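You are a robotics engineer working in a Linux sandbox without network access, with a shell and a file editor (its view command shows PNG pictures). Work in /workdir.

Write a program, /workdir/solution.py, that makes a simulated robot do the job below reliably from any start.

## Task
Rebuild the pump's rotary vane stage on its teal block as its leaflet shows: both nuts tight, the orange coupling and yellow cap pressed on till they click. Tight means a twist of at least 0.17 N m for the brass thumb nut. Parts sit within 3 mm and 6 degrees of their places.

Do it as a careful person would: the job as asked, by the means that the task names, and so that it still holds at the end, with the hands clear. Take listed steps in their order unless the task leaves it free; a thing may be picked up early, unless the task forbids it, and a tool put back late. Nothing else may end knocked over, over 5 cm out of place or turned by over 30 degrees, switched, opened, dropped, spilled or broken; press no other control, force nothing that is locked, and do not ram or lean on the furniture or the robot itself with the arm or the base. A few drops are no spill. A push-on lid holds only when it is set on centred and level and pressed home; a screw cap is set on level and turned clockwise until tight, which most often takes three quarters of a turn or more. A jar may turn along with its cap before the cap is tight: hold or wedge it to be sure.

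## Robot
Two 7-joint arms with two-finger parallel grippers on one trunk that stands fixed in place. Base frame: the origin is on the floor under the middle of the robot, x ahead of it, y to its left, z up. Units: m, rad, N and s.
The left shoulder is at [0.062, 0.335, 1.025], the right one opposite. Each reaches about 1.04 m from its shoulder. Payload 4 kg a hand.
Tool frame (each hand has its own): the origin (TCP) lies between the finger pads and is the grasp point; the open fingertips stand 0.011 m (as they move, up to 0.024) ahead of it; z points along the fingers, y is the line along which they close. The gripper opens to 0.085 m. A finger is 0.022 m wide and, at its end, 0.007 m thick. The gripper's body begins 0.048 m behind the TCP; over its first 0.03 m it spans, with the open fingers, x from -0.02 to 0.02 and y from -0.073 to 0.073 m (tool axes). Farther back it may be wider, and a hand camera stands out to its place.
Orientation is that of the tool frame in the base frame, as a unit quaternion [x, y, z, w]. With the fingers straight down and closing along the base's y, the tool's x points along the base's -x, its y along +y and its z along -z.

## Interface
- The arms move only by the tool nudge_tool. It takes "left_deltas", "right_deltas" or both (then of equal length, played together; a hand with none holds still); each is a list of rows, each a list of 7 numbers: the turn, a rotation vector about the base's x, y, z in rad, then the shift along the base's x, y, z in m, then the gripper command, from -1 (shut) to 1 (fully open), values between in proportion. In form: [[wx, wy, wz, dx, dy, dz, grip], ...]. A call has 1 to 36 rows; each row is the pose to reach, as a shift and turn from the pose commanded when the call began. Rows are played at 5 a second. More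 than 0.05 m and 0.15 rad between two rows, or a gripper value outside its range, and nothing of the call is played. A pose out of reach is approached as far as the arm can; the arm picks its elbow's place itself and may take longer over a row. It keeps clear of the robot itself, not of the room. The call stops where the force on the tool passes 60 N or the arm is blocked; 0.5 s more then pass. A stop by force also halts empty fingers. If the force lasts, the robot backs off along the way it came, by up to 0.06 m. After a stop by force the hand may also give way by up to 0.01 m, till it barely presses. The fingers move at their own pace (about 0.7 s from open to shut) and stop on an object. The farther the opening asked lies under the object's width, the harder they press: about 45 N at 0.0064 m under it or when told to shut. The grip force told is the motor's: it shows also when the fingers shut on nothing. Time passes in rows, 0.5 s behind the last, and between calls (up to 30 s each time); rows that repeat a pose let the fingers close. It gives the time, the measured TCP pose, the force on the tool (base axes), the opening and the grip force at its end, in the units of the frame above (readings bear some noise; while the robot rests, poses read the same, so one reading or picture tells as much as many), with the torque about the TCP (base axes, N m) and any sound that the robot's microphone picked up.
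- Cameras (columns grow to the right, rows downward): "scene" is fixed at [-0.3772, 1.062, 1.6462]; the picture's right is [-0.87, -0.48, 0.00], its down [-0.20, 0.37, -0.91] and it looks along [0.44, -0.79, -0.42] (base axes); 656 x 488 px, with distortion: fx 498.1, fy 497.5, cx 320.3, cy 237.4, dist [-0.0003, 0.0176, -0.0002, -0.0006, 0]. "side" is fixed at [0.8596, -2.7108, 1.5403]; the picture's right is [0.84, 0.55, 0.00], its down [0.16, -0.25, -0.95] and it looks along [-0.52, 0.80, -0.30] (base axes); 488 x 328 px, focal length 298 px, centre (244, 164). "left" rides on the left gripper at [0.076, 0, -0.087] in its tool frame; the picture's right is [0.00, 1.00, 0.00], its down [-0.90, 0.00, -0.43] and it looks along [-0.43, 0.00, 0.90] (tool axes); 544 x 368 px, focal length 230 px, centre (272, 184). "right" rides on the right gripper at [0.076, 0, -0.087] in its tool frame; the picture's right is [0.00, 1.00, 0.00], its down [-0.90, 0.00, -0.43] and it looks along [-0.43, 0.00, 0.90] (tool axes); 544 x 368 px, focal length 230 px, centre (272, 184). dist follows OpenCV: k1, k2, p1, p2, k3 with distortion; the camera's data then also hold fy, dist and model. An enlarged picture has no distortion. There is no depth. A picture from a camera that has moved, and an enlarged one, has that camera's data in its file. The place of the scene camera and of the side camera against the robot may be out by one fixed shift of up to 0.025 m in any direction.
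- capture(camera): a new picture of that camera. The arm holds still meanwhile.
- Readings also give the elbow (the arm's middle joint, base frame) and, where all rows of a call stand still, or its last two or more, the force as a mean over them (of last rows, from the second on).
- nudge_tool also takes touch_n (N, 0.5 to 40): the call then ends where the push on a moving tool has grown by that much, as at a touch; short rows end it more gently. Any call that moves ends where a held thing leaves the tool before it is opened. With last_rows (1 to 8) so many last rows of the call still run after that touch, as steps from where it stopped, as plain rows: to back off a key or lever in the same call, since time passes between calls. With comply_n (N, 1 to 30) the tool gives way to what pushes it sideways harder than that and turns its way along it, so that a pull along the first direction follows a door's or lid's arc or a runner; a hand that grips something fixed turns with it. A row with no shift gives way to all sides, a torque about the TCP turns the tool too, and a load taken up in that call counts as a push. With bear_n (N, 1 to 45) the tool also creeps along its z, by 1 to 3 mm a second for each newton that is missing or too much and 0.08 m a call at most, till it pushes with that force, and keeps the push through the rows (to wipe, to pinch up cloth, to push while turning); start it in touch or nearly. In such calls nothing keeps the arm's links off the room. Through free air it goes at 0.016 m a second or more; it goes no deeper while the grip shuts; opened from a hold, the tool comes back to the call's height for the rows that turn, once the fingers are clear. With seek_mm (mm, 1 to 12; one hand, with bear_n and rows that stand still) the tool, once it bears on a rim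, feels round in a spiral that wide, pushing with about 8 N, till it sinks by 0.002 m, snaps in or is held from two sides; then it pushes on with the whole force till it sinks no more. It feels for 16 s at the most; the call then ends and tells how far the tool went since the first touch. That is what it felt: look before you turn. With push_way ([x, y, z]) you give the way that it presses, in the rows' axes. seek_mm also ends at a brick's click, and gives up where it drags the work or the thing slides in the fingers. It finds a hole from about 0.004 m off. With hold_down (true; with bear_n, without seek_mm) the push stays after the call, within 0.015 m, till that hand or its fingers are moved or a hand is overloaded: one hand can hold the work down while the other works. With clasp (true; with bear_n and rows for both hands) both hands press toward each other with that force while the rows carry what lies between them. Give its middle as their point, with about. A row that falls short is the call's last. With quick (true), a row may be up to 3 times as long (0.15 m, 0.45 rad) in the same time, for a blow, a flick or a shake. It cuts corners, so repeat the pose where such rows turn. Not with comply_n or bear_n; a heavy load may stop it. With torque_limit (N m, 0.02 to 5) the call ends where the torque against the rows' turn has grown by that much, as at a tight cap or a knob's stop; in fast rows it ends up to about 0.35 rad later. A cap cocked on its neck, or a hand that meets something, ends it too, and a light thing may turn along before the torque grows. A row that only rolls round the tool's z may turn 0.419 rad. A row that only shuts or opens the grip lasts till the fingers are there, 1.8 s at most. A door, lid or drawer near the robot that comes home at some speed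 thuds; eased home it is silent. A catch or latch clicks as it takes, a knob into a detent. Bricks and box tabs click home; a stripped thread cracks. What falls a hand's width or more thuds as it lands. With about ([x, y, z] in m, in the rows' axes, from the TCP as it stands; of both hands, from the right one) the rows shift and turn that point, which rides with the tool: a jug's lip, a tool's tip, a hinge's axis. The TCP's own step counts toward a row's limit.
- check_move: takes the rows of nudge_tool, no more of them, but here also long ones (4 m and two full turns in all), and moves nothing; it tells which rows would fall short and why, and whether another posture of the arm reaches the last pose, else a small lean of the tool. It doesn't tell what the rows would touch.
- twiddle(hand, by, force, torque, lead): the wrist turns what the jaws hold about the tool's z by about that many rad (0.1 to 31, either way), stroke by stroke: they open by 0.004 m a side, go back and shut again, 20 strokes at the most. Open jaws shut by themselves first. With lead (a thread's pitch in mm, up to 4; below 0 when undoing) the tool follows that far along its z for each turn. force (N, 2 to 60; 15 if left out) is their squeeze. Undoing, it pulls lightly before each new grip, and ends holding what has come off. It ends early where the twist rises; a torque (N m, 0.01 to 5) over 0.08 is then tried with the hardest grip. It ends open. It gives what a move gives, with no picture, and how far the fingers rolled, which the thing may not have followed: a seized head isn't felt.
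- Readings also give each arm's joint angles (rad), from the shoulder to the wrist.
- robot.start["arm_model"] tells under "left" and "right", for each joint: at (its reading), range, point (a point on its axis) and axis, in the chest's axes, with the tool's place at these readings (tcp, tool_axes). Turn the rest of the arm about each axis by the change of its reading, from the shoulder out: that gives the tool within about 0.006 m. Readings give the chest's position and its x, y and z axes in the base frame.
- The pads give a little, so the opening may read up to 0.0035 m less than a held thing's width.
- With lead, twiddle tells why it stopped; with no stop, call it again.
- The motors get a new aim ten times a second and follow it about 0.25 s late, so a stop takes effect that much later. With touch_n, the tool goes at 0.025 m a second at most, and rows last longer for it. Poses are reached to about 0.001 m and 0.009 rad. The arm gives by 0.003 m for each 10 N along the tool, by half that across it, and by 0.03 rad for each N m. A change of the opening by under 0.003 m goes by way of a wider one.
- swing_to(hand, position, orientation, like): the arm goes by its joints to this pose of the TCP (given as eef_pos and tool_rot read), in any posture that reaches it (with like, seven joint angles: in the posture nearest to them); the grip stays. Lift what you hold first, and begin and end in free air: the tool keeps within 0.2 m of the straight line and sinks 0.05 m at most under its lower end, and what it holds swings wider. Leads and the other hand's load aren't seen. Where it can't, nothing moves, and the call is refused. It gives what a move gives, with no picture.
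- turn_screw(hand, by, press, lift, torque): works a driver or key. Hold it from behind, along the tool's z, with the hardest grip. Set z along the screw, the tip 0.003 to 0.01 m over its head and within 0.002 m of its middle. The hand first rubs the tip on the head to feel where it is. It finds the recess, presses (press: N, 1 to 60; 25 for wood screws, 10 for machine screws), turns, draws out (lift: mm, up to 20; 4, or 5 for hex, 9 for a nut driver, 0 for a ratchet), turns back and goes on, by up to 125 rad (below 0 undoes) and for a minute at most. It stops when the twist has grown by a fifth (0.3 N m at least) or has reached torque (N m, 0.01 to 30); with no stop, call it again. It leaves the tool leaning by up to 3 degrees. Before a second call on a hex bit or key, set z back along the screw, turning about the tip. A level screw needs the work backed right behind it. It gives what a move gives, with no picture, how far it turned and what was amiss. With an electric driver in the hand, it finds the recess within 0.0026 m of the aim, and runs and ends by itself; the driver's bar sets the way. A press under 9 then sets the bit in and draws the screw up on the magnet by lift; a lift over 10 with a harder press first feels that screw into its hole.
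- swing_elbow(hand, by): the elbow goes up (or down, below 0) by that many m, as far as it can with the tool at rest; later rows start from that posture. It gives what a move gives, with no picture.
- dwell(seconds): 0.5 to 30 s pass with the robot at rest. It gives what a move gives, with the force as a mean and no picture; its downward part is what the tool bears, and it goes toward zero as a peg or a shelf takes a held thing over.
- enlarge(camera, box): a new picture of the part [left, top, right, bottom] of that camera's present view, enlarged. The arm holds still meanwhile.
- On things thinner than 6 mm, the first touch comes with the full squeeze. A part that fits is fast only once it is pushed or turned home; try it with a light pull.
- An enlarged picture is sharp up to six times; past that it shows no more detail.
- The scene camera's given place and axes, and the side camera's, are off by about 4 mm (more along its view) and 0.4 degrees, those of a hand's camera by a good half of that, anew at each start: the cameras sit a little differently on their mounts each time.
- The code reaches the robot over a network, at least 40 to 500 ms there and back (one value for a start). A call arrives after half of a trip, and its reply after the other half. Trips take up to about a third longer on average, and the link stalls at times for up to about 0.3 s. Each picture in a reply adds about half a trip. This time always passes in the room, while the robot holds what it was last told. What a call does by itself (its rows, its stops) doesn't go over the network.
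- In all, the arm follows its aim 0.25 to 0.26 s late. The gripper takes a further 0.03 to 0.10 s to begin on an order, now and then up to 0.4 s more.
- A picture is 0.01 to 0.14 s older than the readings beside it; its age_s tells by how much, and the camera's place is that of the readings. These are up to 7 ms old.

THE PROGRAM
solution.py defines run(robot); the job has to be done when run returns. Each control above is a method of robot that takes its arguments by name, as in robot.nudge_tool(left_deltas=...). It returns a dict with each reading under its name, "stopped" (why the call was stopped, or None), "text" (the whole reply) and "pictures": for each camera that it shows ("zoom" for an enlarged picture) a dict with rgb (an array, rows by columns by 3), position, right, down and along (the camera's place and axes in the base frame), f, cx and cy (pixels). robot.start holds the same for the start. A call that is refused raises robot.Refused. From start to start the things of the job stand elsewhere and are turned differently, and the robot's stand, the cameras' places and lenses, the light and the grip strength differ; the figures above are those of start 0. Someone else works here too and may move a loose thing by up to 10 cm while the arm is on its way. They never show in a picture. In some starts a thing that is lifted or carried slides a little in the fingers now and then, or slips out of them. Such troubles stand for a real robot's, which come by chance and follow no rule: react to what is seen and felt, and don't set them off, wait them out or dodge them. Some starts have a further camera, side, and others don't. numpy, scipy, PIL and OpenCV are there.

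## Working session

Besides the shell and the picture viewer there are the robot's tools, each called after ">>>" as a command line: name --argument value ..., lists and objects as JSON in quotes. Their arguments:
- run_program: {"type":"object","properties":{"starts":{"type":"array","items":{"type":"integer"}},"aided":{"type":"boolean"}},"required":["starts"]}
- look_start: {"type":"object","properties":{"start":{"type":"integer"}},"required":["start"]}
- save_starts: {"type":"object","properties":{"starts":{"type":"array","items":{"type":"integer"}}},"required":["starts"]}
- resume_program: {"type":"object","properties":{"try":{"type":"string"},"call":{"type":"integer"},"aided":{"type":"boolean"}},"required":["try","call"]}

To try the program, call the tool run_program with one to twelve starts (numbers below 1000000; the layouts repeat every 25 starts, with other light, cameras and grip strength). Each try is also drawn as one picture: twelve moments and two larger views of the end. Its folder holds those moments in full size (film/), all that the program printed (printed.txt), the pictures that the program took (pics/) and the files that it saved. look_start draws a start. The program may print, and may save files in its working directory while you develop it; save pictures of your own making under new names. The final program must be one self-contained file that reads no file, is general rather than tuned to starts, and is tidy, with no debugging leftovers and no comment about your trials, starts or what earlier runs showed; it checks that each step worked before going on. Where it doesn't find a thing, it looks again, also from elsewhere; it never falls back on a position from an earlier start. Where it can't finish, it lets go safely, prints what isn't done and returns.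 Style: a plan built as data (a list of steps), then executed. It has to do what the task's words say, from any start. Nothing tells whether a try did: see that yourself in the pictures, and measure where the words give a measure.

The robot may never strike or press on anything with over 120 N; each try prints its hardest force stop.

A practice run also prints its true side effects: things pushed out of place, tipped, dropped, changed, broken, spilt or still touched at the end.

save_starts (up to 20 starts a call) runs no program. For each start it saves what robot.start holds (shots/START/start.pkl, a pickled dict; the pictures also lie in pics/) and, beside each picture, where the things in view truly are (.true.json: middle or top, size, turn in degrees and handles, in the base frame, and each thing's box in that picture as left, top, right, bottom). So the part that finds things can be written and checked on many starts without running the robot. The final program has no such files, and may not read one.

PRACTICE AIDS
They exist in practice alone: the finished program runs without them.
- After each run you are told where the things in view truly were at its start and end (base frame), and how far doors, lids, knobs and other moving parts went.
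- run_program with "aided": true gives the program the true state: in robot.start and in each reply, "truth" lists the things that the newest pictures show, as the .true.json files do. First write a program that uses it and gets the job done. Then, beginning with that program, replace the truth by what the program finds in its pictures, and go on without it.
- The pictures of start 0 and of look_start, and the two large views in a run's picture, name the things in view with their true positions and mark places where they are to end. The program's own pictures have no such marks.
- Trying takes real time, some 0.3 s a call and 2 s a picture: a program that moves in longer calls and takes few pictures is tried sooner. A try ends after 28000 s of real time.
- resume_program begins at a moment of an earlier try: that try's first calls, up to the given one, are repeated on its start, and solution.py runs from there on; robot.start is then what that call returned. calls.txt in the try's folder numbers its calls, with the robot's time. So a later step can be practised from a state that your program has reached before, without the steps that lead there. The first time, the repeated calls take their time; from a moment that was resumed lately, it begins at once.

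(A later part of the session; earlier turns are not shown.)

```bash
cd /workdir; cat src/10_frames.py src/20_shape.py src/25_parts.py
```

```text
"""Rebuilds the pump's rotary vane stage on its block.

PLAN, at the end of this file, lists the leaflet's steps; run() carries them out. Things are
found by fitting their known shapes to the edges in the hand cameras' pictures. Poses are
4 x 4 matrices in the base frame; lengths are in metres unless they are marked as mm.
"""
from collections import Counter
from contextlib import suppress
from dataclasses import dataclass, replace
from functools import cached_property, lru_cache, partial
from itertools import chain, islice, product
from typing import Callable

import cv2
import numpy as np
from scipy.optimize import least_squares
from scipy.spatial import ConvexHull, cKDTree
from scipy.spatial.transform import Rotation

MM = 0.001
DEG = np.pi / 180
UP = np.array([0.0, 0.0, 1.0])


class Trouble(Exception):
    """Something did not go as it should; the message says what was seen or felt."""


# ---------------------------------------------------------------------------- frames

def frame(shift=(0, 0, 0), turn=(0, 0, 0)):
    pose = np.eye(4)
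    pose[:3, :3] = cv2.Rodrigues(np.array(turn, float))[0]
    pose[:3, 3] = shift
    return pose


def yawed(angle, shift=(0, 0, 0)):
    return frame(shift, (0, 0, angle))


def raised(pose, height):
    return frame(UP * height) @ pose


def inverse(pose):
    back = np.eye(4)
    back[:3, :3] = pose[:3, :3].T
    back[:3, 3] = -pose[:3, :3].T @ pose[:3, 3]
    return back


def carry(pose, points):
    return np.asarray(points, float) @ pose[:3, :3].T + pose[:3, 3]


def turn_between(start, goal):
    return Rotation.from_matrix(goal[:3, :3] @ start[:3, :3].T).as_rotvec()


def bearing(vector):
    return np.arctan2(vector[1], vector[0])


def tilt_of(pose):
    return np.arccos(np.clip(pose[2, 2], -1, 1))


def wrap(angle, period=2 * np.pi):
    return (angle + period / 2) % period - period / 2


def length(vectors):
    return np.linalg.norm(vectors, axis=-1)


def unit(vectors):
    return vectors / np.maximum(length(vectors), 1e-12)[..., None]


# ---------------------------------------------------------------------------- shapes (in mm)

def circle(radius, x=0.0, y=0.0, corners=64):
    angles = (np.arange(corners) + 0.5) * 2 * np.pi / corners
    return np.column_stack([x + radius * np.cos(angles), y + radius * np.sin(angles)])


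def hull(*outlines):
    points = np.vstack(outlines)
    return points[ConvexHull(points).vertices]


def oblong(long, wide, radius, x=0.0, y=0.0):
    return hull(*[circle(radius, x + i * (long / 2 - radius), y + j * (wide / 2 - radius), 24)
                  for i in (-1, 1) for j in (-1, 1)])


def loop(outline, z, inset=0.0):
    """The outline, drawn in by inset and lifted to z, as points in metres."""
    along = unit(np.roll(outline, -1, 0) - outline)
    along = unit(along + np.roll(along, 1, 0))
    inward = np.column_stack([-along[:, 1], along[:, 0]])
    return np.column_stack([outline + inset * inward, np.full(len(outline), z)]) * MM


def spaced(points, spacing):
    """Evenly spaced points round a closed loop, and the loop's direction at each."""
    closed = np.vstack([points, points[:1]])
    way = np.r_[0, np.cumsum(length(np.diff(closed, axis=0)))]
    count = int(max(24, min(way[-1] / spacing, 140)))
    at = (np.arange(count) + 0.5) * way[-1] / count
    ahead, behind = (np.column_stack([np.interp(at + d, way, c) for c in closed.T])
                     for d in (0.2 * MM, -0.2 * MM))
    return (ahead + behind) / 2, unit(ahead - behind)


class Convex:
    """The convex hull of some points, as the planes that bound it."""

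    def __init__(self, corners):
        self.corners = np.asarray(corners, float)
        self.planes = np.unique(ConvexHull(self.corners).equations.round(7), axis=0)

    def outside(self, points):
        return (points @ self.planes[:, :3].T + self.planes[:, 3]).max(-1)

    def hides(self, points, eye, margin=-0.08 * MM):
        near = points @ self.planes[:, :3].T + self.planes[:, 3] - margin
        slope = (eye - points) @ self.planes[:, :3].T
        cross = -near / np.where(abs(slope) < 1e-12, 1e-12, slope)
        enter = np.where(slope < 0, cross, 0).max(1)
        leave = np.where(slope >= 0, cross, 1).min(1)
        return np.maximum(enter, 0) < np.minimum(leave, 1)


class Prism(Convex):
    """An upright convex piece of a thing; bevel is the (width, height) of its top edge."""

    def __init__(self, outline, foot, top, bevel=None, drawn=True):
        shoulder = top - (bevel[1] if bevel else 0)
        self.wall = loop(outline, foot), loop(outline, shoulder)
        self.rims = [*self.wall] + ([loop(outline, top, bevel[0])] if bevel else [])
        self.drawn = drawn
        few = cv2.approxPolyDP(outline.astype(np.float32), 0.07, True)[:, 0]
        keep = cKDTree(outline).query(few)[1]
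        super().__init__(np.vstack([rim[keep] for rim in self.rims]))

    def cloud(self, step):
        """Points all over the wall, on levels at most step apart."""
        height = self.rims[-1][0, 2] - self.rims[0][0, 2]
        levels = np.linspace(0, height, 2 + int(height / step))
        return (spaced(self.rims[0], 2 * MM)[0][::2, None] + levels[:, None] * UP).reshape(-1, 3)

    def flanks(self, eye, spacing):
        """Points on the two upright lines that bound the wall as seen from eye."""
        foot, top = self.wall
        facing = np.cross(np.roll(foot, -1, 0) - foot, eye - foot)[:, 2] < 0
        ends = np.flatnonzero(facing != np.roll(facing, 1))
        rise = np.arange(spacing / 2, top[0, 2] - foot[0, 2], spacing)
        return (foot[ends, None] + rise[:, None] * UP).reshape(-1, 3)


class Shape:
    """A thing as convex pieces and as marks (outline, z, +1 if facing up else -1) on them.

    bore is the radius of an opening along its axis through which other things can be seen.
    """

    def __init__(self, pieces, marks=(), spacing=1.0, bore=0.0):
        self.pieces, self.spacing, self.bore = pieces, spacing * MM, bore * MM
        lines = [(rim, 0) for piece in pieces if piece.drawn for rim in piece.rims]
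        lines += [(loop(outline, z), facing) for outline, z, facing in marks]
        samples = [spaced(points, self.spacing) for points, _ in lines]
        self.points = np.vstack([points for points, _ in samples])
        self.along = np.vstack([along for _, along in samples])
        self.facing = np.concatenate([np.full(len(s[0]), f) for s, (_, f) in zip(samples, lines)])
        self.corners = np.vstack([piece.corners for piece in pieces])
        low, high = self.corners.min(0), self.corners.max(0)
        self.middle, self.size = (low + high) / 2, high - low
        self.radius = length(self.corners - self.middle).max()
        self.cloud = np.vstack([piece.cloud(0.01) for piece in pieces])

    def hides(self, points, eye, margin=-0.08 * MM):
        hidden = np.zeros(len(points), bool)
        near = length(np.cross(self.middle - eye, unit(points - eye))) < self.radius + margin + MM
        if self.bore:
            shares = np.clip((np.array([[0], [self.size[2]]]) - points[:, 2]) / (eye - points)[:, 2], 0, 1)
            near &= (length(points[:, :2] + shares[..., None] * (eye - points)[:, :2]) > self.bore).any(0)
        if near.any():
            hidden[near] = np.any([piece.hides(points[near], eye, margin) for piece in self.pieces], axis=0)
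        return hidden

    def outside(self, points):
        return np.min([piece.outside(points) for piece in self.pieces], axis=0)

    def edges(self, eye):
        """The points and directions of the edges that show from eye (in the thing's frame)."""
        shown = (self.facing == 0) | (self.facing * unit(eye - self.points)[:, 2] > 0.17)
        flanks = np.vstack([piece.flanks(eye, self.spacing) for piece in self.pieces if piece.drawn])
        points = np.vstack([self.points[shown], flanks])
        along = np.vstack([self.along[shown], np.tile(UP, (len(flanks), 1))])
        clear = ~self.hides(points, eye)
        return points[clear], along[clear]


# ---------------------------------------------------------------------------- the kit (in mm)

STUD, PORT, SHAFT = 48.0, 90.0, 2.6     # studs and ports along the block, the shaft across it
FLANGE = hull(circle(29), circle(11, STUD), circle(11, -STUD))
BOSS = np.array([PORT, 0, 33]) * MM     # the brass port, which looks much like a nut
ARC = np.linspace(np.arcsin(3 / 19.85), np.pi - np.arcsin(3 / 19.85), 28)
CHEEK = 19.85 * np.column_stack([np.cos(ARC), np.sin(ARC)])
# Ways to lie: degrees of tilt, and of spin about the thing's own axis.
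UPRIGHT, ON_SIDE, ON_FACE, PAST_SIDE, ON_HEAD = (0, 0), (90, 0), (90, 90), (105, 0), (180, 0)

# The least and the most hue (degrees, from -30), saturation and brightness (the table's is 1).
COLOURS = {
    "teal": ((160, 0.15, 0.0), (215, 0.80, 9.0)),
    "beige": ((20, 0.08, 0.9), (70, 0.42, 9.0)),
    "brown": ((-15, 0.33, 0.0), (30, 1.00, 1.3)),
    "brass": ((33, 0.25, 0.2), (66, 1.00, 9.0)),
    "orange": ((13, 0.45, 0.5), (35, 1.00, 9.0)),
    "yellow": ((36, 0.45, 0.6), (64, 1.00, 9.0)),
    "blue": ((212, 0.35, 0.1), (250, 1.00, 9.0)),
    "black": ((-30, 0.00, 0.0), (330, 0.60, 0.5)),
    "red": ((-25, 0.25, 0.3), (16, 1.00, 9.0)),
}


def through(outline, foot, top):
    return [(outline, foot, -1), (outline, top, 1)]


@dataclass(eq=False)
class Kind:
    name: str
    shape: Shape
    period: float           # the turn after which it looks the same again; 0 if it is round
    colour: str = ""
    dot: tuple = ()         # where its red dot is
    berths: tuple = ()      # where it may stand in the rotor stand
    falls: tuple = ()       # how else than upright it may lie
    topples: tuple = ()     # how it may be let go, to tip over toward upright
    width: float = 0.0      # across the place where it is gripped
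    waists: tuple = ()      # the heights above its foot at which it can be pinched when it has fallen
    floor: float = 0.0      # the height above its foot down to which the fingers may reach
    sided: bool = False     # the fingers must close along its own y
    aside: float = 0.0      # how far along its own x the fingers stand off its middle
    hub: float = 0.0        # how far along its own y the place where it is gripped lies

    @property
    def landings(self):
        """The ways in which it may be put down, those nearest to upright first."""
        return UPRIGHT, *self.falls[:-1], *self.topples, *self.falls[-1:]

    def rest(self, fall=UPRIGHT):
        """Its pose when it lies so, with its middle over the origin."""
        pose = frame(turn=(0, fall[0] * DEG, 0)) @ yawed(fall[1] * DEG)
        return frame((*-carry(pose, self.shape.middle)[:2], -carry(pose, self.shape.corners)[:, 2].min())) @ pose


BLOCK = Kind("block", Shape(
    [Prism(oblong(224, 80, 10.6), 0, 24), Prism(circle(11, PORT), 24, 36.5, (0.5, 0.5))]
    + [Prism(circle(3, x), 24, 69, (1, 1.5)) for x in (-STUD, STUD)],
    [(circle(6.6, 0, SHAFT), 24, 1), (circle(11.8, -PORT), 24, 1),
     (circle(4.25, 0, -34.8), 24.2, 1), (circle(5.2, PORT), 36.5, 1)], 1.5),
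    2 * np.pi, "teal", dot=(0, -34.8, 24.2))
STAND = Kind("rotor stand", Shape(
    [Prism(oblong(52, 200, 6.3), 0, 17.8)]
    + [Prism(oblong(19.6, 13, 0.5, 0, y), 17.8, 26, drawn=False) for y in (-23.5, 23.5)], (), 1.5),
    np.pi, "beige")
STATOR = Kind("stator", Shape(
    [Prism(FLANGE, 0, 27.9)],
    through(circle(24.2), 0, 27.9) + through(circle(4.45, STUD), 0, 27.9)
    + through(circle(4.45, -STUD), 0, 27.9), bore=24.3),
    np.pi, falls=((90, 68),), topples=((45, 68),), width=58, waists=(14, 21), floor=6, sided=True)
ROTOR = Kind("rotor", Shape(
    [Prism(CHEEK, 12.3, 39.1), Prism(-CHEEK, 12.3, 39.1), Prism(oblong(12.3, 7, 0.2), 12.3, 38.9),
     Prism(circle(5), 39, 72, (1.6, 1.6)), Prism(circle(5), 1, 12.3), Prism(circle(4), 0, 1)]),
    np.pi, berths=((0, 74, 6), (0, -74, 6)), falls=(ON_SIDE, ON_FACE),
    width=10, waists=(56, 27), floor=46)
VANE = Kind("vane", Shape([Prism(oblong(13, 4.9, 0.6), 0, 26.9)], (), 0.5),
            np.pi, "brown", berths=((0, 23.5, 18), (0, -23.5, 18)), falls=(ON_FACE, ON_SIDE),
            width=5, waists=(19, 13.5), floor=15.5, sided=True, aside=4.5)
COVER = Kind("cover", Shape(
    [Prism(FLANGE, 0, 7.8), Prism(circle(12.05, 0, SHAFT), 7.8, 19.9, (0.5, 0.5))],
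    through(circle(5.55, 0, SHAFT), 0, 19.9) + through(circle(3.6, STUD), 0, 7.8)
    + through(circle(3.6, -STUD), 0, 7.8) + [(circle(4.05, 0, -19.9), 8, 1)]),
    2 * np.pi, dot=(0, -19.9, 8), falls=(ON_HEAD,), topples=((68, 0), (68, 180)),
    width=24, waists=(4,), floor=9.8, hub=SHAFT)
NUT = Kind("thumb nut", Shape(
    [Prism(circle(12), 5.3, 16, (0.5, 0.5)), Prism(circle(7), 0, 5.3)], through(circle(3.87), 0, 16)),
    0, "brass", falls=(ON_SIDE, (47, 0), ON_HEAD), topples=(PAST_SIDE,), width=24, waists=(11, 8), floor=5.5)
COUPLING = Kind("coupling", Shape([Prism(circle(13), 0, 20.1, (1.4, 1.3))], [(circle(6), 0, -1)]),
                0, "orange", falls=(ON_SIDE, ON_HEAD), topples=(PAST_SIDE,), width=26, waists=(10,), floor=4)
STRAINER = Kind("strainer", Shape(
    [Prism(circle(14), 16.4, 25, (0.5, 0.5)), Prism(circle(10), 0, 16.4)], [(circle(9.5), 25, 1)]),
    0, "blue", falls=((76, 0), ON_HEAD), topples=(PAST_SIDE,), width=28, waists=(21, 9), floor=17.5)
POPPET = Kind("poppet", Shape(
    [Prism(circle(7.45), 10.8, 20.9, (1.9, 1.8)), Prism(circle(3), 0, 10.8)], (), 0.6),
    0, "black", berths=((0, 74.4, 6.7), (0, -74.4, 6.7)), falls=(ON_SIDE, ON_HEAD), topples=(PAST_SIDE,),
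    width=15, waists=(15.5, 13, 5), floor=12.3)
CAP = Kind("cap", Shape([Prism(circle(14.95), 0, 30.1, (2, 2))], [(circle(12), 0, -1)]),
           0, "yellow", falls=(ON_SIDE, ON_HEAD), topples=(PAST_SIDE,), width=30, waists=(15,), floor=10)


@dataclass(eq=False)
class Thing:
    kind: Kind
    pose: np.ndarray = None     # None as long as it has to be looked for
    fitted: bool = False
    last_seen: np.ndarray = None

    def move(self, motion):
        self.pose = motion @ self.pose

    def lose(self):
        if self.pose is not None:
            self.last_seen, self.pose = self.middle, None

    def may_be_at(self, place):
        if self.pose is not None:
            return length((self.pose - place)[:2, 3]) < 0.004
        return self.last_seen is not None and length((self.last_seen - place[:3, 3])[:2]) < 0.05

    @property
    def middle(self):
        return carry(self.pose, self.kind.shape.middle)

    @property
    def corners(self):
        return carry(self.pose, self.kind.shape.corners)

    @property
    def cloud(self):
        return carry(self.pose, self.kind.shape.cloud)

    def outside(self, points):
        return self.kind.shape.outside(carry(inverse(self.pose), points))

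    def hides(self, points, eye, margin=-0.08 * MM):
        back = inverse(self.pose)
        return self.kind.shape.hides(carry(back, points), carry(back, eye), margin)


class Gone(Trouble):
    """A thing is not as it was thought to be, and has to be looked for anew."""

    def __init__(self, thing, how):
        super().__init__(f"the {thing.kind.name} {how}")
        thing.lose()


# ---------------------------------------------------------------------------- the hand

CAMERA = frame((0.076, 0, -0.087), (0, -25.5 * DEG, 0)) @ yawed(90 * DEG)
WIDEST, PAD = 0.085, 0.022      # the widest opening, and the breadth of a finger


def fingertip(width):
    """How far the fingertips stand ahead of the TCP at this opening."""
    return np.sqrt(0.05715 ** 2 - (width / 2 - 0.0053) ** 2) - 0.0328


@lru_cache(maxsize=None)
def hand_pieces(width_mm):
    """The fingers, their links, the body and the camera as convex pieces in the tool frame."""
    half, tip = width_mm / 2, fingertip(width_mm * MM) / MM
    sections = [
        (11, [(half, tip), (half + 7.5, tip), (half, tip - 38), (half + 7.5, tip - 38)]),
        (8, [(half + 7, tip - 2), (half + 14, tip - 14), (half + 7, tip - 40), (half + 20, tip - 40)]),
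        (19.5, [(half + 1, tip - 42), (half + 14, tip - 39), (half + 32, tip - 53), (6, -84), (70, -82)])]
    pieces = [[(x, side * y, z) for x in (-depth, depth) for y, z in outline]
              for depth, outline in sections for side in (-1, 1)]
    pieces.append([(x, y, z) for x, y in circle(40, corners=8) for z in (-68, -300)])
    pieces.append(list(product((40, 95), (-25, 25), (-90, -125))))
    return [Convex(np.array(corners) * MM) for corners in pieces]
```

```bash
cd /workdir; cat src/30_vision.py
```

```text
# ---------------------------------------------------------------------------- seeing

def grain_of(image, blur):
    """Per pixel the direction of the edge there, as the cosine and sine of twice its angle."""
    across, down = (cv2.Scharr(image, -1, *order) / 32 for order in ((1, 0), (0, 1)))
    aa, dd, ad = (across ** 2).sum(2), (down ** 2).sum(2), (across * down).sum(2)
    faint = 16 + 4 * np.median(aa + dd)
    both = np.dstack([aa - dd, 2 * ad]) / (aa + dd + faint)[..., None]
    return cv2.GaussianBlur(both.astype(np.float32), (0, 0), blur)


def doubled(normals):
    x, y = normals.T
    return np.column_stack([x * x - y * y, 2 * x * y]).astype(np.float32)


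class View:
    """One picture of a hand camera."""

    def __init__(self, picture, arm):
        self.arm, self.width = arm, arm.width
        self.rgb = cv2.GaussianBlur(np.asarray(picture["rgb"], np.float32), (0, 0), 0.7)
        self.size = np.array(self.rgb.shape[1::-1])
        self.f, self.centre = picture["f"], np.array([picture["cx"], picture["cy"]]) - 0.5
        told = frame(picture["position"])
        axes = np.column_stack([picture[axis] for axis in ("right", "down", "along")])
        told[:3, :3] = Rotation.from_matrix(axes).as_matrix()
        self.tool = told @ inverse(CAMERA)
        self.grains = {}
        self.twin = None        # a picture of the same things from a little to one side

    @property
    def camera(self):
        return self.tool @ self.arm.mount

    @property
    def eye(self):
        return self.camera[:3, 3]

    def project(self, points, camera=None):
        seen = carry(inverse(self.camera if camera is None else camera), points)
        return seen[..., :2] / np.maximum(seen[..., 2:], 0.01) * self.f + self.centre

    def onto(self, pixels, height):
        """Where the sight lines through these pixels meet the level plane at this height."""
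        rays = np.insert((pixels - self.centre) / self.f, 2, 1.0, axis=-1) @ self.camera[:3, :3].T
        return self.eye + rays * (height - self.eye[2]) / np.minimum(rays[..., 2:], -0.05)

    def pixel_size(self, point):
        return length(point - self.eye) / self.f

    def sample(self, image, pixels, how=cv2.INTER_LINEAR):
        return cv2.remap(image, np.asarray(pixels, np.float32), None, how)

    def shows(self, points, others=(), margin=0.3 * MM):
        """Which points lie in the picture and behind neither the hand nor another thing."""
        pixels = self.project(points)
        shown = ((pixels > 3) & (pixels < self.size - 4)).all(1)
        back = inverse(self.tool)
        for piece in hand_pieces(round(self.width / MM))[:-1]:
            shown &= ~piece.hides(carry(back, points), carry(back, self.eye), max(0.5 * MM, margin / 3))
        for other in others:
            shown &= ~other.hides(points, self.eye, margin)
        return shown

    def edges(self, things, others=()):
        """The edges of these things that show: points, their pixels and the normals there."""
        found = []
        for thing in things:
            points, along = thing.kind.shape.edges(carry(inverse(thing.pose), self.eye))
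            points, along = carry(thing.pose, points), along @ thing.pose[:3, :3].T
            shown = self.shows(points, [t for t in (*things, *others) if t is not thing])
            end_on = abs((unit(points - self.eye) * along).sum(1)) > 0.96
            found.append(np.hstack([points, along])[shown & ~end_on])
        points, along = np.hsplit(np.vstack(found), 2)
        pixels = self.project(points)
        return points, pixels, unit(self.project(points + 1e-4 * along) - pixels)[:, ::-1] * (1, -1)

    def grain(self, blur):
        blur = max(0.5, round(2 * blur) / 2)
        if blur not in self.grains:
            self.grains[blur] = grain_of(self.rgb, blur)
        return self.grains[blur]

    @cached_property
    def hsv(self):
        """The picture's colours, with its prevailing grey taken as white."""
        few = self.rgb[::4, ::4].reshape(-1, 3)
        grey = few[(few.min(1) > 0.76 * few.max(1)) & (few.min(1) > 45) & (few.max(1) < 215)]
        white = np.median(grey, 0) if len(grey) > len(few) / 20 else np.full(3, 130, np.float32)
        hsv = cv2.cvtColor(self.rgb / white, cv2.COLOR_RGB2HSV)
        hsv[..., 0] = (hsv[..., 0] + 30) % 360 - 30
        return hsv

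    def mask(self, colour):
        low, high = COLOURS[colour]
        return ((self.hsv >= low) & (self.hsv <= high)).all(2).astype(np.float32)

    def share(self, colour, points):
        """The share of these points at which the picture has this colour."""
        return float(self.sample(self.mask(colour), self.project(points)[None]).mean()) if len(points) else 0.0

    def agreement(self, points, normals, shifts, step):
        """For each shift, how well the picture's edges run along the shifted model edges."""
        few = slice(None, None, max(1, len(points) // 110))
        turn = self.camera[:3, :3]
        seen = ((points[few] - self.eye) @ turn).astype(np.float32) + (shifts @ turn).astype(np.float32)[:, None]
        pixels = seen[..., :2] / seen[..., 2:] * np.float32(self.f) + self.centre.astype(np.float32)
        grain = self.grain(0.45 * step / self.pixel_size(points.mean(0)))
        wanted = doubled(normals[few])
        return self.sample(grain, pixels).reshape(len(shifts), -1) @ wanted.ravel() / len(wanted)

    def nearest_edges(self, pixels, normals, reach):
        """For each pixel the offset along its normal to the nearest clear edge, and if there is one."""
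        steps = np.arange(-reach - 1, reach + 1.01, 0.5)
        line = pixels[:, None] + steps[:, None] * normals[:, None]
        beside = (normals[:, ::-1] * (1, -1))[:, None]
        left, middle, right = (self.sample(self.rgb, line + k * beside, cv2.INTER_CUBIC) for k in (-1, 0, 1))
        shade = (left + middle + right) / 3
        rise = length(shade[:, 2:] - shade[:, :-2])
        before, here, after = rise[:, :-2], rise[:, 1:-1], rise[:, 2:]
        steps, askew = steps[2:-2], length(right - left)[:, 2:-2] / 2
        crest = (here >= before) & (here > after) & (here > 3.5) & (askew < 0.5 * here)
        best = (crest * np.minimum(here, 20) * np.exp(-(steps / reach) ** 2)).argmax(1)
        pick = np.arange(len(best)), best
        bend = np.minimum(before[pick] - 2 * here[pick] + after[pick], -1e-6)
        return steps[best] + np.clip(0.25 * (before[pick] - after[pick]) / bend, -0.5, 0.5), crest[pick]

    def match(self, points, pixels, normals, reach):
        """Pairs the picture's edges near the model's with the model edge nearest to each."""
        offsets, found = self.nearest_edges(pixels, normals, reach)
        hits = (pixels + offsets[:, None] * normals)[found]
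        near = np.column_stack([np.flatnonzero(found), cKDTree(pixels).query(hits, 4)[1]])
        gaps = abs(((hits[:, None] - pixels[near]) * normals[near]).sum(2))
        alike = abs((normals[near] * normals[found][:, None]).sum(2)) > 0.95
        own = near[np.arange(len(near)), np.where(alike, gaps, np.inf).argmin(1)]
        return points[own], hits, normals[own]


@dataclass
class Fit:
    """The motion that takes things from where they were thought to be to where they show."""
    motion: np.ndarray
    quality: float = 0.0        # the share of their visible edges that the pictures bear out


def moved(things, motion):
    return [Thing(thing.kind, motion @ thing.pose) for thing in things]


def about(point, shift=(0, 0, 0), turn=(0, 0, 0)):
    return frame(point + shift, turn) @ frame(-point)


def search(things, view, others, reach, turns=((0, 0, 0),), axes=np.eye(3)[:2]):
    """The best of a grid of shifts along two axes and of some turns, as a motion."""
    pivot = things[0].middle
    step = max(reach / 14, 1.5 * view.pixel_size(pivot))
    line = np.arange(-np.ceil(reach / step), np.ceil(reach / step) + 1) * step
    shifts = np.array(list(product(line, line))) @ axes
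    best = (-1.0, np.eye(4))
    for turn in turns:
        points, _, normals = view.edges(moved(things, about(pivot, turn=turn)), others)
        if len(points) >= 12:
            scores = view.agreement(points, normals, shifts, step) * (1 - 0.1 * length(shifts) / reach)
            if scores.max() > best[0]:
                best = scores.max(), about(pivot, shifts[scores.argmax()], turn)
    return best[1]


def refine(things, views, others, motion, slack, axes=np.eye(3), reaches=(6, 4, 3, 2, 2)):
    """Fits things that move as one. slack is how far they may shift and turn along these axes."""
    pivot = things[0].middle
    basis = np.kron(np.eye(2), axes) * slack
    for reach in reaches:
        pairs = []
        for view in views:
            edges = view.edges(moved(things, motion), others)
            if len(edges[0]) >= 12:
                points, hits, normals = view.match(*edges, reach)
                pairs.append((view, carry(inverse(motion), points), hits, normals))
        if not pairs:
            return Fit(motion)
        for _ in range(3):
            middle = carry(motion, pivot)
            gone = np.linalg.pinv(basis) @ np.r_[middle - pivot, turn_between(np.eye(4), motion)]
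            normal, pull = np.eye(6), -gone
            for view, points, hits, normals in pairs:
                points = carry(motion, points)
                seen = carry(inverse(view.camera), points)
                miss = ((hits - view.project(points)) * normals).sum(1)
                way = np.column_stack([normals, -(normals * seen[:, :2]).sum(1) / seen[:, 2]])
                way = way * view.f / seen[:, 2:] @ view.camera[:3, :3].T
                slopes = np.hstack([way, np.cross(points - middle, way)]) @ basis
                weighted = slopes.T * 0.2 / (1 + (4 * miss / reach) ** 2)
                normal, pull = normal + weighted @ slopes, pull + weighted @ miss
            change = basis @ np.linalg.solve(normal, pull)
            motion = about(middle, change[:3], change[3:]) @ motion
    return Fit(motion, support(moved(things, motion), views[-1], others))


def support(things, view, others=()):
    """The share of the things' visible edges that have an edge of the picture on them."""
    _, pixels, normals = view.edges(things, others)
    if len(pixels) < 12:
        return 0.0
    return float(view.nearest_edges(pixels, normals, 1.5)[1].mean())


def spins(span, step):
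    count = int(np.ceil(span / step))
    return [(0, 0, angle) for angle in np.linspace(-span, span, 2 * count + 1)]


def fit_level(things, view, others, reach, span, sink=0.0):
    """Fits things that stand level and may be shifted by reach, turned by span and higher or lower by sink."""
    first = things[0]
    turning = first.kind.period or abs(first.pose[2, 2]) < 0.99
    step = max(reach / 14, 1.5 * view.pixel_size(first.middle))
    motion = search(things, view, others, reach, spins(span if turning else 0, 1.5 * step / first.kind.shape.radius))
    return refine(things, [view], others, motion, np.array([0.01, 0.01, sink, 0, 0, 0.2 if turning else 0]))


def fit_askew(thing, views, others):
    """Fits a thing that may lie tilted and higher or lower than thought; gives its pose."""
    ghost, big = Thing(thing.kind, thing.pose), thing.kind.shape.radius > 0.03
    if len(views) > 1:
        ray = unit(views[0].eye - ghost.middle)
        ghost.move(search([ghost], views[1], others, 0.02, axes=np.array([ray, 0.15 * np.cross(ray, UP)])))
    if big:
        turns = [turn_between(ghost.pose, yawed(z * DEG) @ ghost.pose @ frame(turn=(x * DEG, y * DEG, 0)))
                 for x, y, z in product(range(-45, 46, 15), range(-30, 31, 15), range(-15, 16, 5))]
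        ghost.move(search([ghost], views[0], others, 0.35 * thing.kind.shape.radius, turns))
    angles = np.arange(-6, 7) * (5 if big else 7) * DEG
    slack = np.array([0.01, 0.01, 0.01, 0.2, 0.2, 0.2 if thing.kind.period else 0])
    for _ in range(1 + big):
        for view, axis in product(views, (0, 1, 2) if thing.kind.period else (0, 1)):
            ghost.move(search([ghost], view, others, 0.004, np.outer(angles, ghost.pose[:3, axis])))
        ghost.move(refine([ghost], views, others, np.eye(4), slack, ghost.pose[:3, :3], (10, 8, 6, 4, 3, 2, 2)).motion)
    return ghost.pose


def landed(thing, eye, others):
    """The thing's pose, brought toward eye till it is out of the things on which it then lies."""
    cloud, ray = thing.cloud, unit(eye - thing.middle)
    near = [other for other in others
            if length(np.cross(other.middle - eye, ray)) < other.kind.shape.radius + thing.kind.shape.radius]
    for way in np.arange(0, 0.11, 0.002):
        if not any(other.outside(cloud + way * ray).min() < -2 * MM for other in near):
            return frame(way * ray) @ thing.pose
    return thing.pose


def tint(thing, view, others):
    """From 0 to 1: how well the picture has the thing's colour and its red dot."""
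    kind, worth = thing.kind, 1.0
    if kind.colour:
        points = view.edges([thing], others)[0]
        worth *= min(1.0, view.share(kind.colour, 0.8 * points + 0.2 * points.sum(0) / max(len(points), 1)) / 0.45)
    if kind.dot:
        worth *= 0.6 + 0.4 * min(1.0, 2 * view.share("red", carry(thing.pose, loop(circle(2, *kind.dot[:2], 8), kind.dot[2]))))
    return worth


def likeness(thing, view, others):
    return support([thing], view, others) * tint(thing, view, others)


def evidence(thing, view, others):
    """The number of the thing's edge points that the picture bears out, beyond what chance would give."""
    return len(view.edges([thing], others)[0]) * (likeness(thing, view, others) - 0.6)


def sweep(kind, rest, view, level, count):
    """Poses at which the picture, laid flat, shows the outline of a thing that rests so on this level."""
    points, along = kind.shape.edges(carry(inverse(rest), 0.25 * UP))
    points, along = carry(rest, points), along @ rest[:3, :3].T
    height = np.median(points[:, 2])
    flat = (abs(points[:, 2] - height) < 8 * MM) & (abs(along[:, 2]) < 0.9)
    footprint = view.onto(view.size * np.array([[0.5, 0.4], [0, 0], [1, 0], [0, 1], [1, 1]]), level + height)
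    step = max(view.pixel_size(footprint[0]), kind.shape.radius / 35, 0.8 * MM)
    low, high = (footprint[0] + np.clip(end - footprint[0], -0.5, 0.5) for end in (footprint.min(0), footprint.max(0)))
    grid = np.dstack(np.meshgrid(np.arange(low[0], high[0], step), np.arange(low[1], high[1], step), level + height))
    pixels = view.project(grid)
    inside = ((pixels > 0) & (pixels < view.size - 1)).all(2).astype(np.float32)
    grain = cv2.split(grain_of(view.sample(view.rgb, pixels), 0.7) * cv2.erode(inside, np.ones((7, 7)))[..., None])
    paint = view.sample(view.mask(kind.colour), pixels) if kind.colour else inside
    half = int(length(points[:, :2]).max() / step) + 2
    period = kind.period if abs(rest[2, 2]) > 0.99 else 2 * np.pi
    best, turns = np.zeros_like(inside), np.zeros_like(inside)
    for turn in np.arange(0, period or 0.01, 2.2 / half):
        cells = np.round(carry(yawed(turn), points[flat])[:, :2] / step).astype(np.int32) + half
        edges, face = np.zeros((2 * half + 1, 2 * half + 1, 2), np.float32), np.zeros((2 * half + 1,) * 2, np.float32)
        np.add.at(edges, (cells[:, 1], cells[:, 0]), -doubled(unit(carry(yawed(turn), along[flat])[:, :2])) / len(cells))
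        cv2.fillConvexPoly(face, cv2.convexHull(cells), 1.0)
        score = 0.1 + sum(cv2.filter2D(g, -1, e) for g, e in zip(grain, cv2.split(edges)))
        score *= np.minimum(1, 2 * cv2.filter2D(paint, -1, face / face.sum()))
        turns[score > best], best = turn, np.maximum(score, best)
    poses = []
    while len(poses) < count and best.max() > 0.2:
        row, column = np.unravel_index(best.argmax(), best.shape)
        poses.append(yawed(turns[row, column], (*grid[row, column, :2], level)) @ rest)
        cv2.circle(best, (int(column), int(row)), half, 0.0, -1)
    return poses


def solve_mount(views, poses, mount):
    """The camera's place on the hand and the block's pose, from views that each show the block."""
    pairs = []
    for view, (things, others) in zip(views, poses):
        points, hits, normals = view.match(*view.edges(things, others), 2)
        pairs.append((view, carry(inverse(things[0].pose), points), hits, normals))
    first = poses[0][0][0].pose

    def unpack(x):
        return mount @ frame(x[:3] * MM, x[3:6] * MM), first @ yawed(x[9] * MM, x[6:9] * MM)

    def misses(x):
        place, block = unpack(x)
        return np.concatenate([((hits - view.project(carry(block, points), view.tool @ place)) * normals).sum(1)
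                               for view, points, hits, normals in pairs] + [x[:6] / 4])

    result = least_squares(misses, np.zeros(10), loss="soft_l1", f_scale=0.4)
    return unpack(result.x)
```

```bash
cd /workdir; cat src/40_arm.py
```

```text
# ---------------------------------------------------------------------------- moving

UPPER_ARM, FOREARM, WRIST_TO_TCP = 0.4208, 0.3144, 0.3095
LONGEST_SPAN, SHORTEST_SPAN, MOST_TWIST, MOST_BEND = 0.731, 0.28, 145 * DEG, 110 * DEG
HANDS_APART = 0.27
FINGERS_DOWN = frame(turn=(np.pi, 0, 0))


class Blocked(Trouble):
    """An arm did not get to the end of a motion."""


def pointing(heading, lean=0.0):
    """Fingers down with the camera on the side of heading, the fingertips leant that way."""
    return yawed(heading) @ frame(turn=(0, -lean, 0)) @ FINGERS_DOWN


def heading_of(pose):
    return bearing(pose[:3, 1]) + np.pi / 2


def forearm_to(wrist):
    """The forearm's direction when the wrist is there, seen from the shoulder, and the elbow is up."""
    out, span = unit(wrist), np.clip(length(wrist), SHORTEST_SPAN, LONGEST_SPAN)
    along = (UPPER_ARM ** 2 - FOREARM ** 2 + span ** 2) / (2 * span)
    return ((span - along) * out - np.sqrt(UPPER_ARM ** 2 - along ** 2) * unit(UP - out[2] * out)) / FOREARM


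class Arm:
    """One arm with its gripper and camera.

    Poses are those that the camera's pictures tell; the arm's own readings are shifted to agree
    with them. The joints come to rest in small steps, so aim averages over nearby resting poses.
    """

    def __init__(self, robot, side):
        self.robot, self.side, self.reply = robot, side, robot.start
        self.sign = 1 if side == "left" else -1
        joints = robot.start["arm_model"][side]["point"]
        self.shoulder = np.array(robot.start["chest position"]) + (*joints[0][:2], joints[1][2])
        away = self.sign * 35 * DEG
        self.home = frame(self.shoulder + (0.34 * np.cos(away), 0.34 * np.sin(away), 0.03)) @ pointing(away)
        self.lens = robot.start["pictures"][side]
        self.mount, self.calibrated, self.parked = CAMERA, False, False
        self.bias, self.opening, self.clicks = np.zeros(3), WIDEST, 0
        self.load, self.hold = None, None       # the thing that it holds, and its pose in the tool frame
        self.aim, self.rests = self.pose, 1

    def reading(self, name):
        return np.array(self.reply[f"{self.side}_{name}"], float)

    @property
    def pose(self):
        return frame(self.reading("eef_pos") + self.bias, Rotation.from_quat(self.reading("tool_rot")).as_rotvec())

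    @property
    def width(self):
        return float(np.clip(self.reading("width"), 0, WIDEST))

    @property
    def force(self):
        return self.reading("contact_force")

    # -- what it can reach

    def to_wrist(self, pose):
        return pose[:3, 3] - WRIST_TO_TCP * pose[:3, 2] - self.shoulder

    def twist(self, pose):
        """The hand's heading against the arm's; the last joint is in mid range at 0."""
        return wrap(heading_of(pose) - bearing(self.to_wrist(pose)))

    def strain(self, pose):
        """How awkward this pose is with the elbow up: about 0 when easy, infinite out of reach."""
        wrist = self.to_wrist(pose)
        span, twist = np.sqrt(wrist @ wrist), abs(self.twist(pose))
        if not (np.hypot(*wrist[:2]) > SHORTEST_SPAN and span < LONGEST_SPAN and twist < MOST_TWIST):
            return np.inf
        if length(pose[:2, 3] - self.home[:2, 3] * (1, -1)) < HANDS_APART:
            return np.inf
        forearm, level = forearm_to(wrist), unit(wrist * (1, 1, 0))
        under = forearm[2] * level - (forearm @ level) * UP
        if forearm @ pose[:3, 2] < np.cos(MOST_BEND) or under @ pose[:3, 2] < 0.15:
            return np.inf
        stretch = max(0, 15 * (span - 0.69), 200 * (span - 0.72), 15 * (0.4 - span))
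        return 0.3 * (twist / MOST_TWIST) ** 2 + (twist / MOST_TWIST) ** 8 + stretch

    def effort(self, pose):
        """The strain of coming down to this pose from a little above it; leaning inward adds to it."""
        inward = max(0, -pose[:2, 2] @ unit(pose[:2, 3] - self.shoulder[:2]))
        return max(self.strain(pose), self.strain(raised(pose, 0.055))) + 2 * inward ** 2

    def drawn_in(self, pose):
        """The pose, leant outward and shifted level by as much as it takes to bring it into reach."""
        wrist = self.to_wrist(pose)
        excess = max(0, np.arccos(np.clip(forearm_to(wrist) @ pose[:3, 2], -1, 1)) - MOST_BEND)
        pose = about(pose[:3, 3], turn=0.6 * excess * unit(np.cross(wrist, UP))) @ pose
        wrist = self.to_wrist(pose)
        out, most = length(wrist[:2]), np.sqrt(max(LONGEST_SPAN ** 2 - wrist[2] ** 2, 0.1))
        return frame(wrist * (1, 1, 0) * (np.clip(out, SHORTEST_SPAN - 0.02, most) / out - 1)) @ pose

    def hang(self, *poses):
        """How far the hand and its load reach below the TCP in these poses and between them."""
        corners = [piece.corners for piece in hand_pieces(0)]
        corners += [carry(self.hold, self.load.kind.shape.corners)] if self.load else []
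        return max((np.vstack(corners) @ -pose[2, :3]).max() for pose in (FINGERS_DOWN, *poses))

    # -- motions

    def call(self, control, **arguments):
        try:
            self.reply = getattr(self.robot, control)(**arguments)
        except self.robot.Refused as refusal:
            raise Trouble(f"the {self.side} arm refused {control}: {refusal}") from refusal
        self.clicks += any(sound in str(self.reply.get("heard")) for sound in ("snap", "click"))
        if self.load:
            self.load.pose = self.pose @ self.hold
            if self.width < 2 * MM or "left the tool" in str(self.reply["stopped"]):
                load, self.load = self.load, None
                self.rebase()
                raise Gone(load, "has slipped out of the fingers")
        return self.reply

    def play(self, poses, free=True, **options):
        """Runs through these poses in one call; tells whether it got to the end."""
        start, goal, grip = self.aim, poses[-1], 2 * self.opening / WIDEST - 1
        rows = [[*map(float, (*turn_between(start, pose), *(pose - start)[:3, 3], grip))] for pose in poses]
        reply = self.call("nudge_tool", **{f"{self.side}_deltas": rows}, **options)
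        if "out of reach" in reply["text"]:
            self.rebase()
            raise Blocked(f"the {self.side} arm fell short of a pose")
        way = (goal - start)[:3, 3]
        if reply["stopped"] and "row's line" in reply["text"] and length(way) > 0:
            self.aim = frame(unit(way) * (unit(way) @ (self.pose - goal)[:3, 3])) @ goal
        elif reply["stopped"] or "bear_n" in options or "comply_n" in options:
            self.rebase()
        else:
            self.aim = goal
            if free:
                far = length(way) > 0.06 or length(turn_between(start, goal)) > 0.15
                self.rests = 1 if far else min(self.rests + 1, 5)
                self.aim = about(goal[:3, 3], (self.pose - goal)[:3, 3] / self.rests,
                                 turn_between(goal, self.pose) / min(self.rests, 2)) @ goal
        return not reply["stopped"]

    def rebase(self):
        self.aim, self.rests = self.pose, 1

    def line(self, goal, stride):
        """Poses straight from the present aim to goal, at most stride apart."""
        start = self.aim
        way, turn = (goal - start)[:3, 3], turn_between(start, goal)
        count = int(np.clip(np.ceil(max(length(way) / stride, length(turn) / 0.08)), 1, 36))
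        return [about(start[:3, 3], way * k / count, turn * k / count) @ start for k in range(1, count + 1)]

    def follow(self, poses, free):
        if not self.play(poses, free):
            raise Blocked(f"the {self.side} hand was stopped: {self.reply['stopped']}")

    def shift(self, goal, stride=0.015, free=True):
        self.follow(self.line(goal, stride), free)

    def feel(self, goal, force, stride=0.002):
        """Goes straight toward goal till the push grows by force; tells whether it got there."""
        return self.play(self.line(goal, stride), False, touch_n=force)

    def swing(self, start, goal, twist):
        """Close poses from start to goal that turn the way the last joint allows and stay in reach."""
        sweep = wrap(bearing(self.to_wrist(goal)) - bearing(self.to_wrist(start))) + self.twist(goal) - twist
        lean = turn_between(start, yawed(-sweep) @ goal)
        poses = []
        for share in np.linspace(0, 1, 241)[1:]:
            pose = yawed(sweep * share) @ frame(turn=lean * share) @ start
            pose[:3, 3] = start[:3, 3] + share * (goal - start)[:3, 3]
            poses.append(self.drawn_in(pose))
        return poses

    def travel(self, goal, height, stride=0.04):
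        """Goes up to at least this height of the TCP, across, and down to goal; if stopped, it goes back."""
        start = self.aim
        joint = -self.sign * self.reading("joint angles")[6]
        twist = joint + wrap(self.twist(start) - joint)
        over = [raised(pose, max(0, height - pose[2, 3])) for pose in (start, goal)]
        legs = [self.swing(start, over[0], self.twist(start)), self.swing(*over, twist),
                self.swing(over[1], goal, self.twist(goal))]
        rows = [start]
        for leg in legs:
            gaps = [max(length((b - a)[:3, 3]) / stride, np.linalg.norm((b - a)[:3, :3]) / 0.19)
                    for a, b in zip([rows[-1]] + leg, leg)]
            way = np.cumsum(gaps)
            if way[-1] > 0.02:
                pace = np.cumsum([0.4] + [1] * int(way[-1] + 0.1) + [0.4, 0.15])
                rows += [leg[min(k, len(leg) - 1)] for k in np.searchsorted(way, pace / pace[-1] * way[-1])]
        rows, self.parked = [start] + rows[1:-1] + [goal], False
        for first in range(1, len(rows), 22):
            try:
                self.follow(rows[first:first + 22], first + 22 >= len(rows))
            except Blocked:
                passed = int(np.argmin([np.linalg.norm(row - self.pose) for row in rows]))
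                self.play(self.line(rows[max(passed - 1, 0)], 0.02) + rows[:passed][::-1][:5])
                raise
            self.rests = 0 if first + 22 < len(rows) else self.rests

    def grip(self, opening):
        self.opening = float(np.clip(opening, 0, WIDEST))
        self.play([self.aim], False)

    # -- pictures

    def view(self, points=None):
        """A picture, enlarged to hold these points if any are given."""
        if points is None:
            picture = self.robot.capture(camera=self.side)["pictures"][self.side]
        else:
            seen = carry(inverse(self.pose @ self.mount), points)
            size = np.array(self.lens["rgb"].shape[1::-1])
            pixels = seen[:, :2] / np.maximum(seen[:, 2:], 0.01) * self.lens["f"] + size / 2
            low, high = np.clip(pixels.min(0), 0, size), np.clip(pixels.max(0), 0, size)
            half = size / 2 * np.clip(((high - low) / size).max(), 0.2, 1)
            middle = np.clip((low + high) / 2, half, size - half)
            box = [int(round(edge)) for edge in (*(middle - half), *(middle + half))]
            picture = self.robot.enlarge(camera=self.side, box=box)["pictures"]["zoom"]
        view = View(picture, self)
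        self.bias = view.tool[:3, 3] - self.reading("eef_pos")
        if self.load:
            self.load.pose = view.tool @ self.hold
        return view

    def close_up(self, things, margin):
        corners = np.vstack([thing.corners for thing in things])
        return self.view(np.vstack([corners + (x, y, 0) for x in (-margin, margin) for y in (-margin, margin)]))

    def vantage(self, point, distance, twist=0.0, sight=0.0, lean=0.0):
        """A pose that has point this far from the camera, sight off the tool's axis toward the
        fingers. The hand leans outward by lean, or by as much more as it needs to get there."""
        away = bearing(point - self.shoulder)
        for more in np.r_[0:50:5, -5:-30:-5] * DEG:
            pose = yawed(away) @ frame(turn=(0, -lean - more, 0)) @ pointing(twist)
            ahead = CAMERA[:3, 3] + distance * np.array([-np.sin(sight), 0, np.cos(sight)])
            pose[:3, 3] = point - pose[:3, :3] @ ahead
            if self.strain(pose) < 1.5:
                return pose
        return None
```

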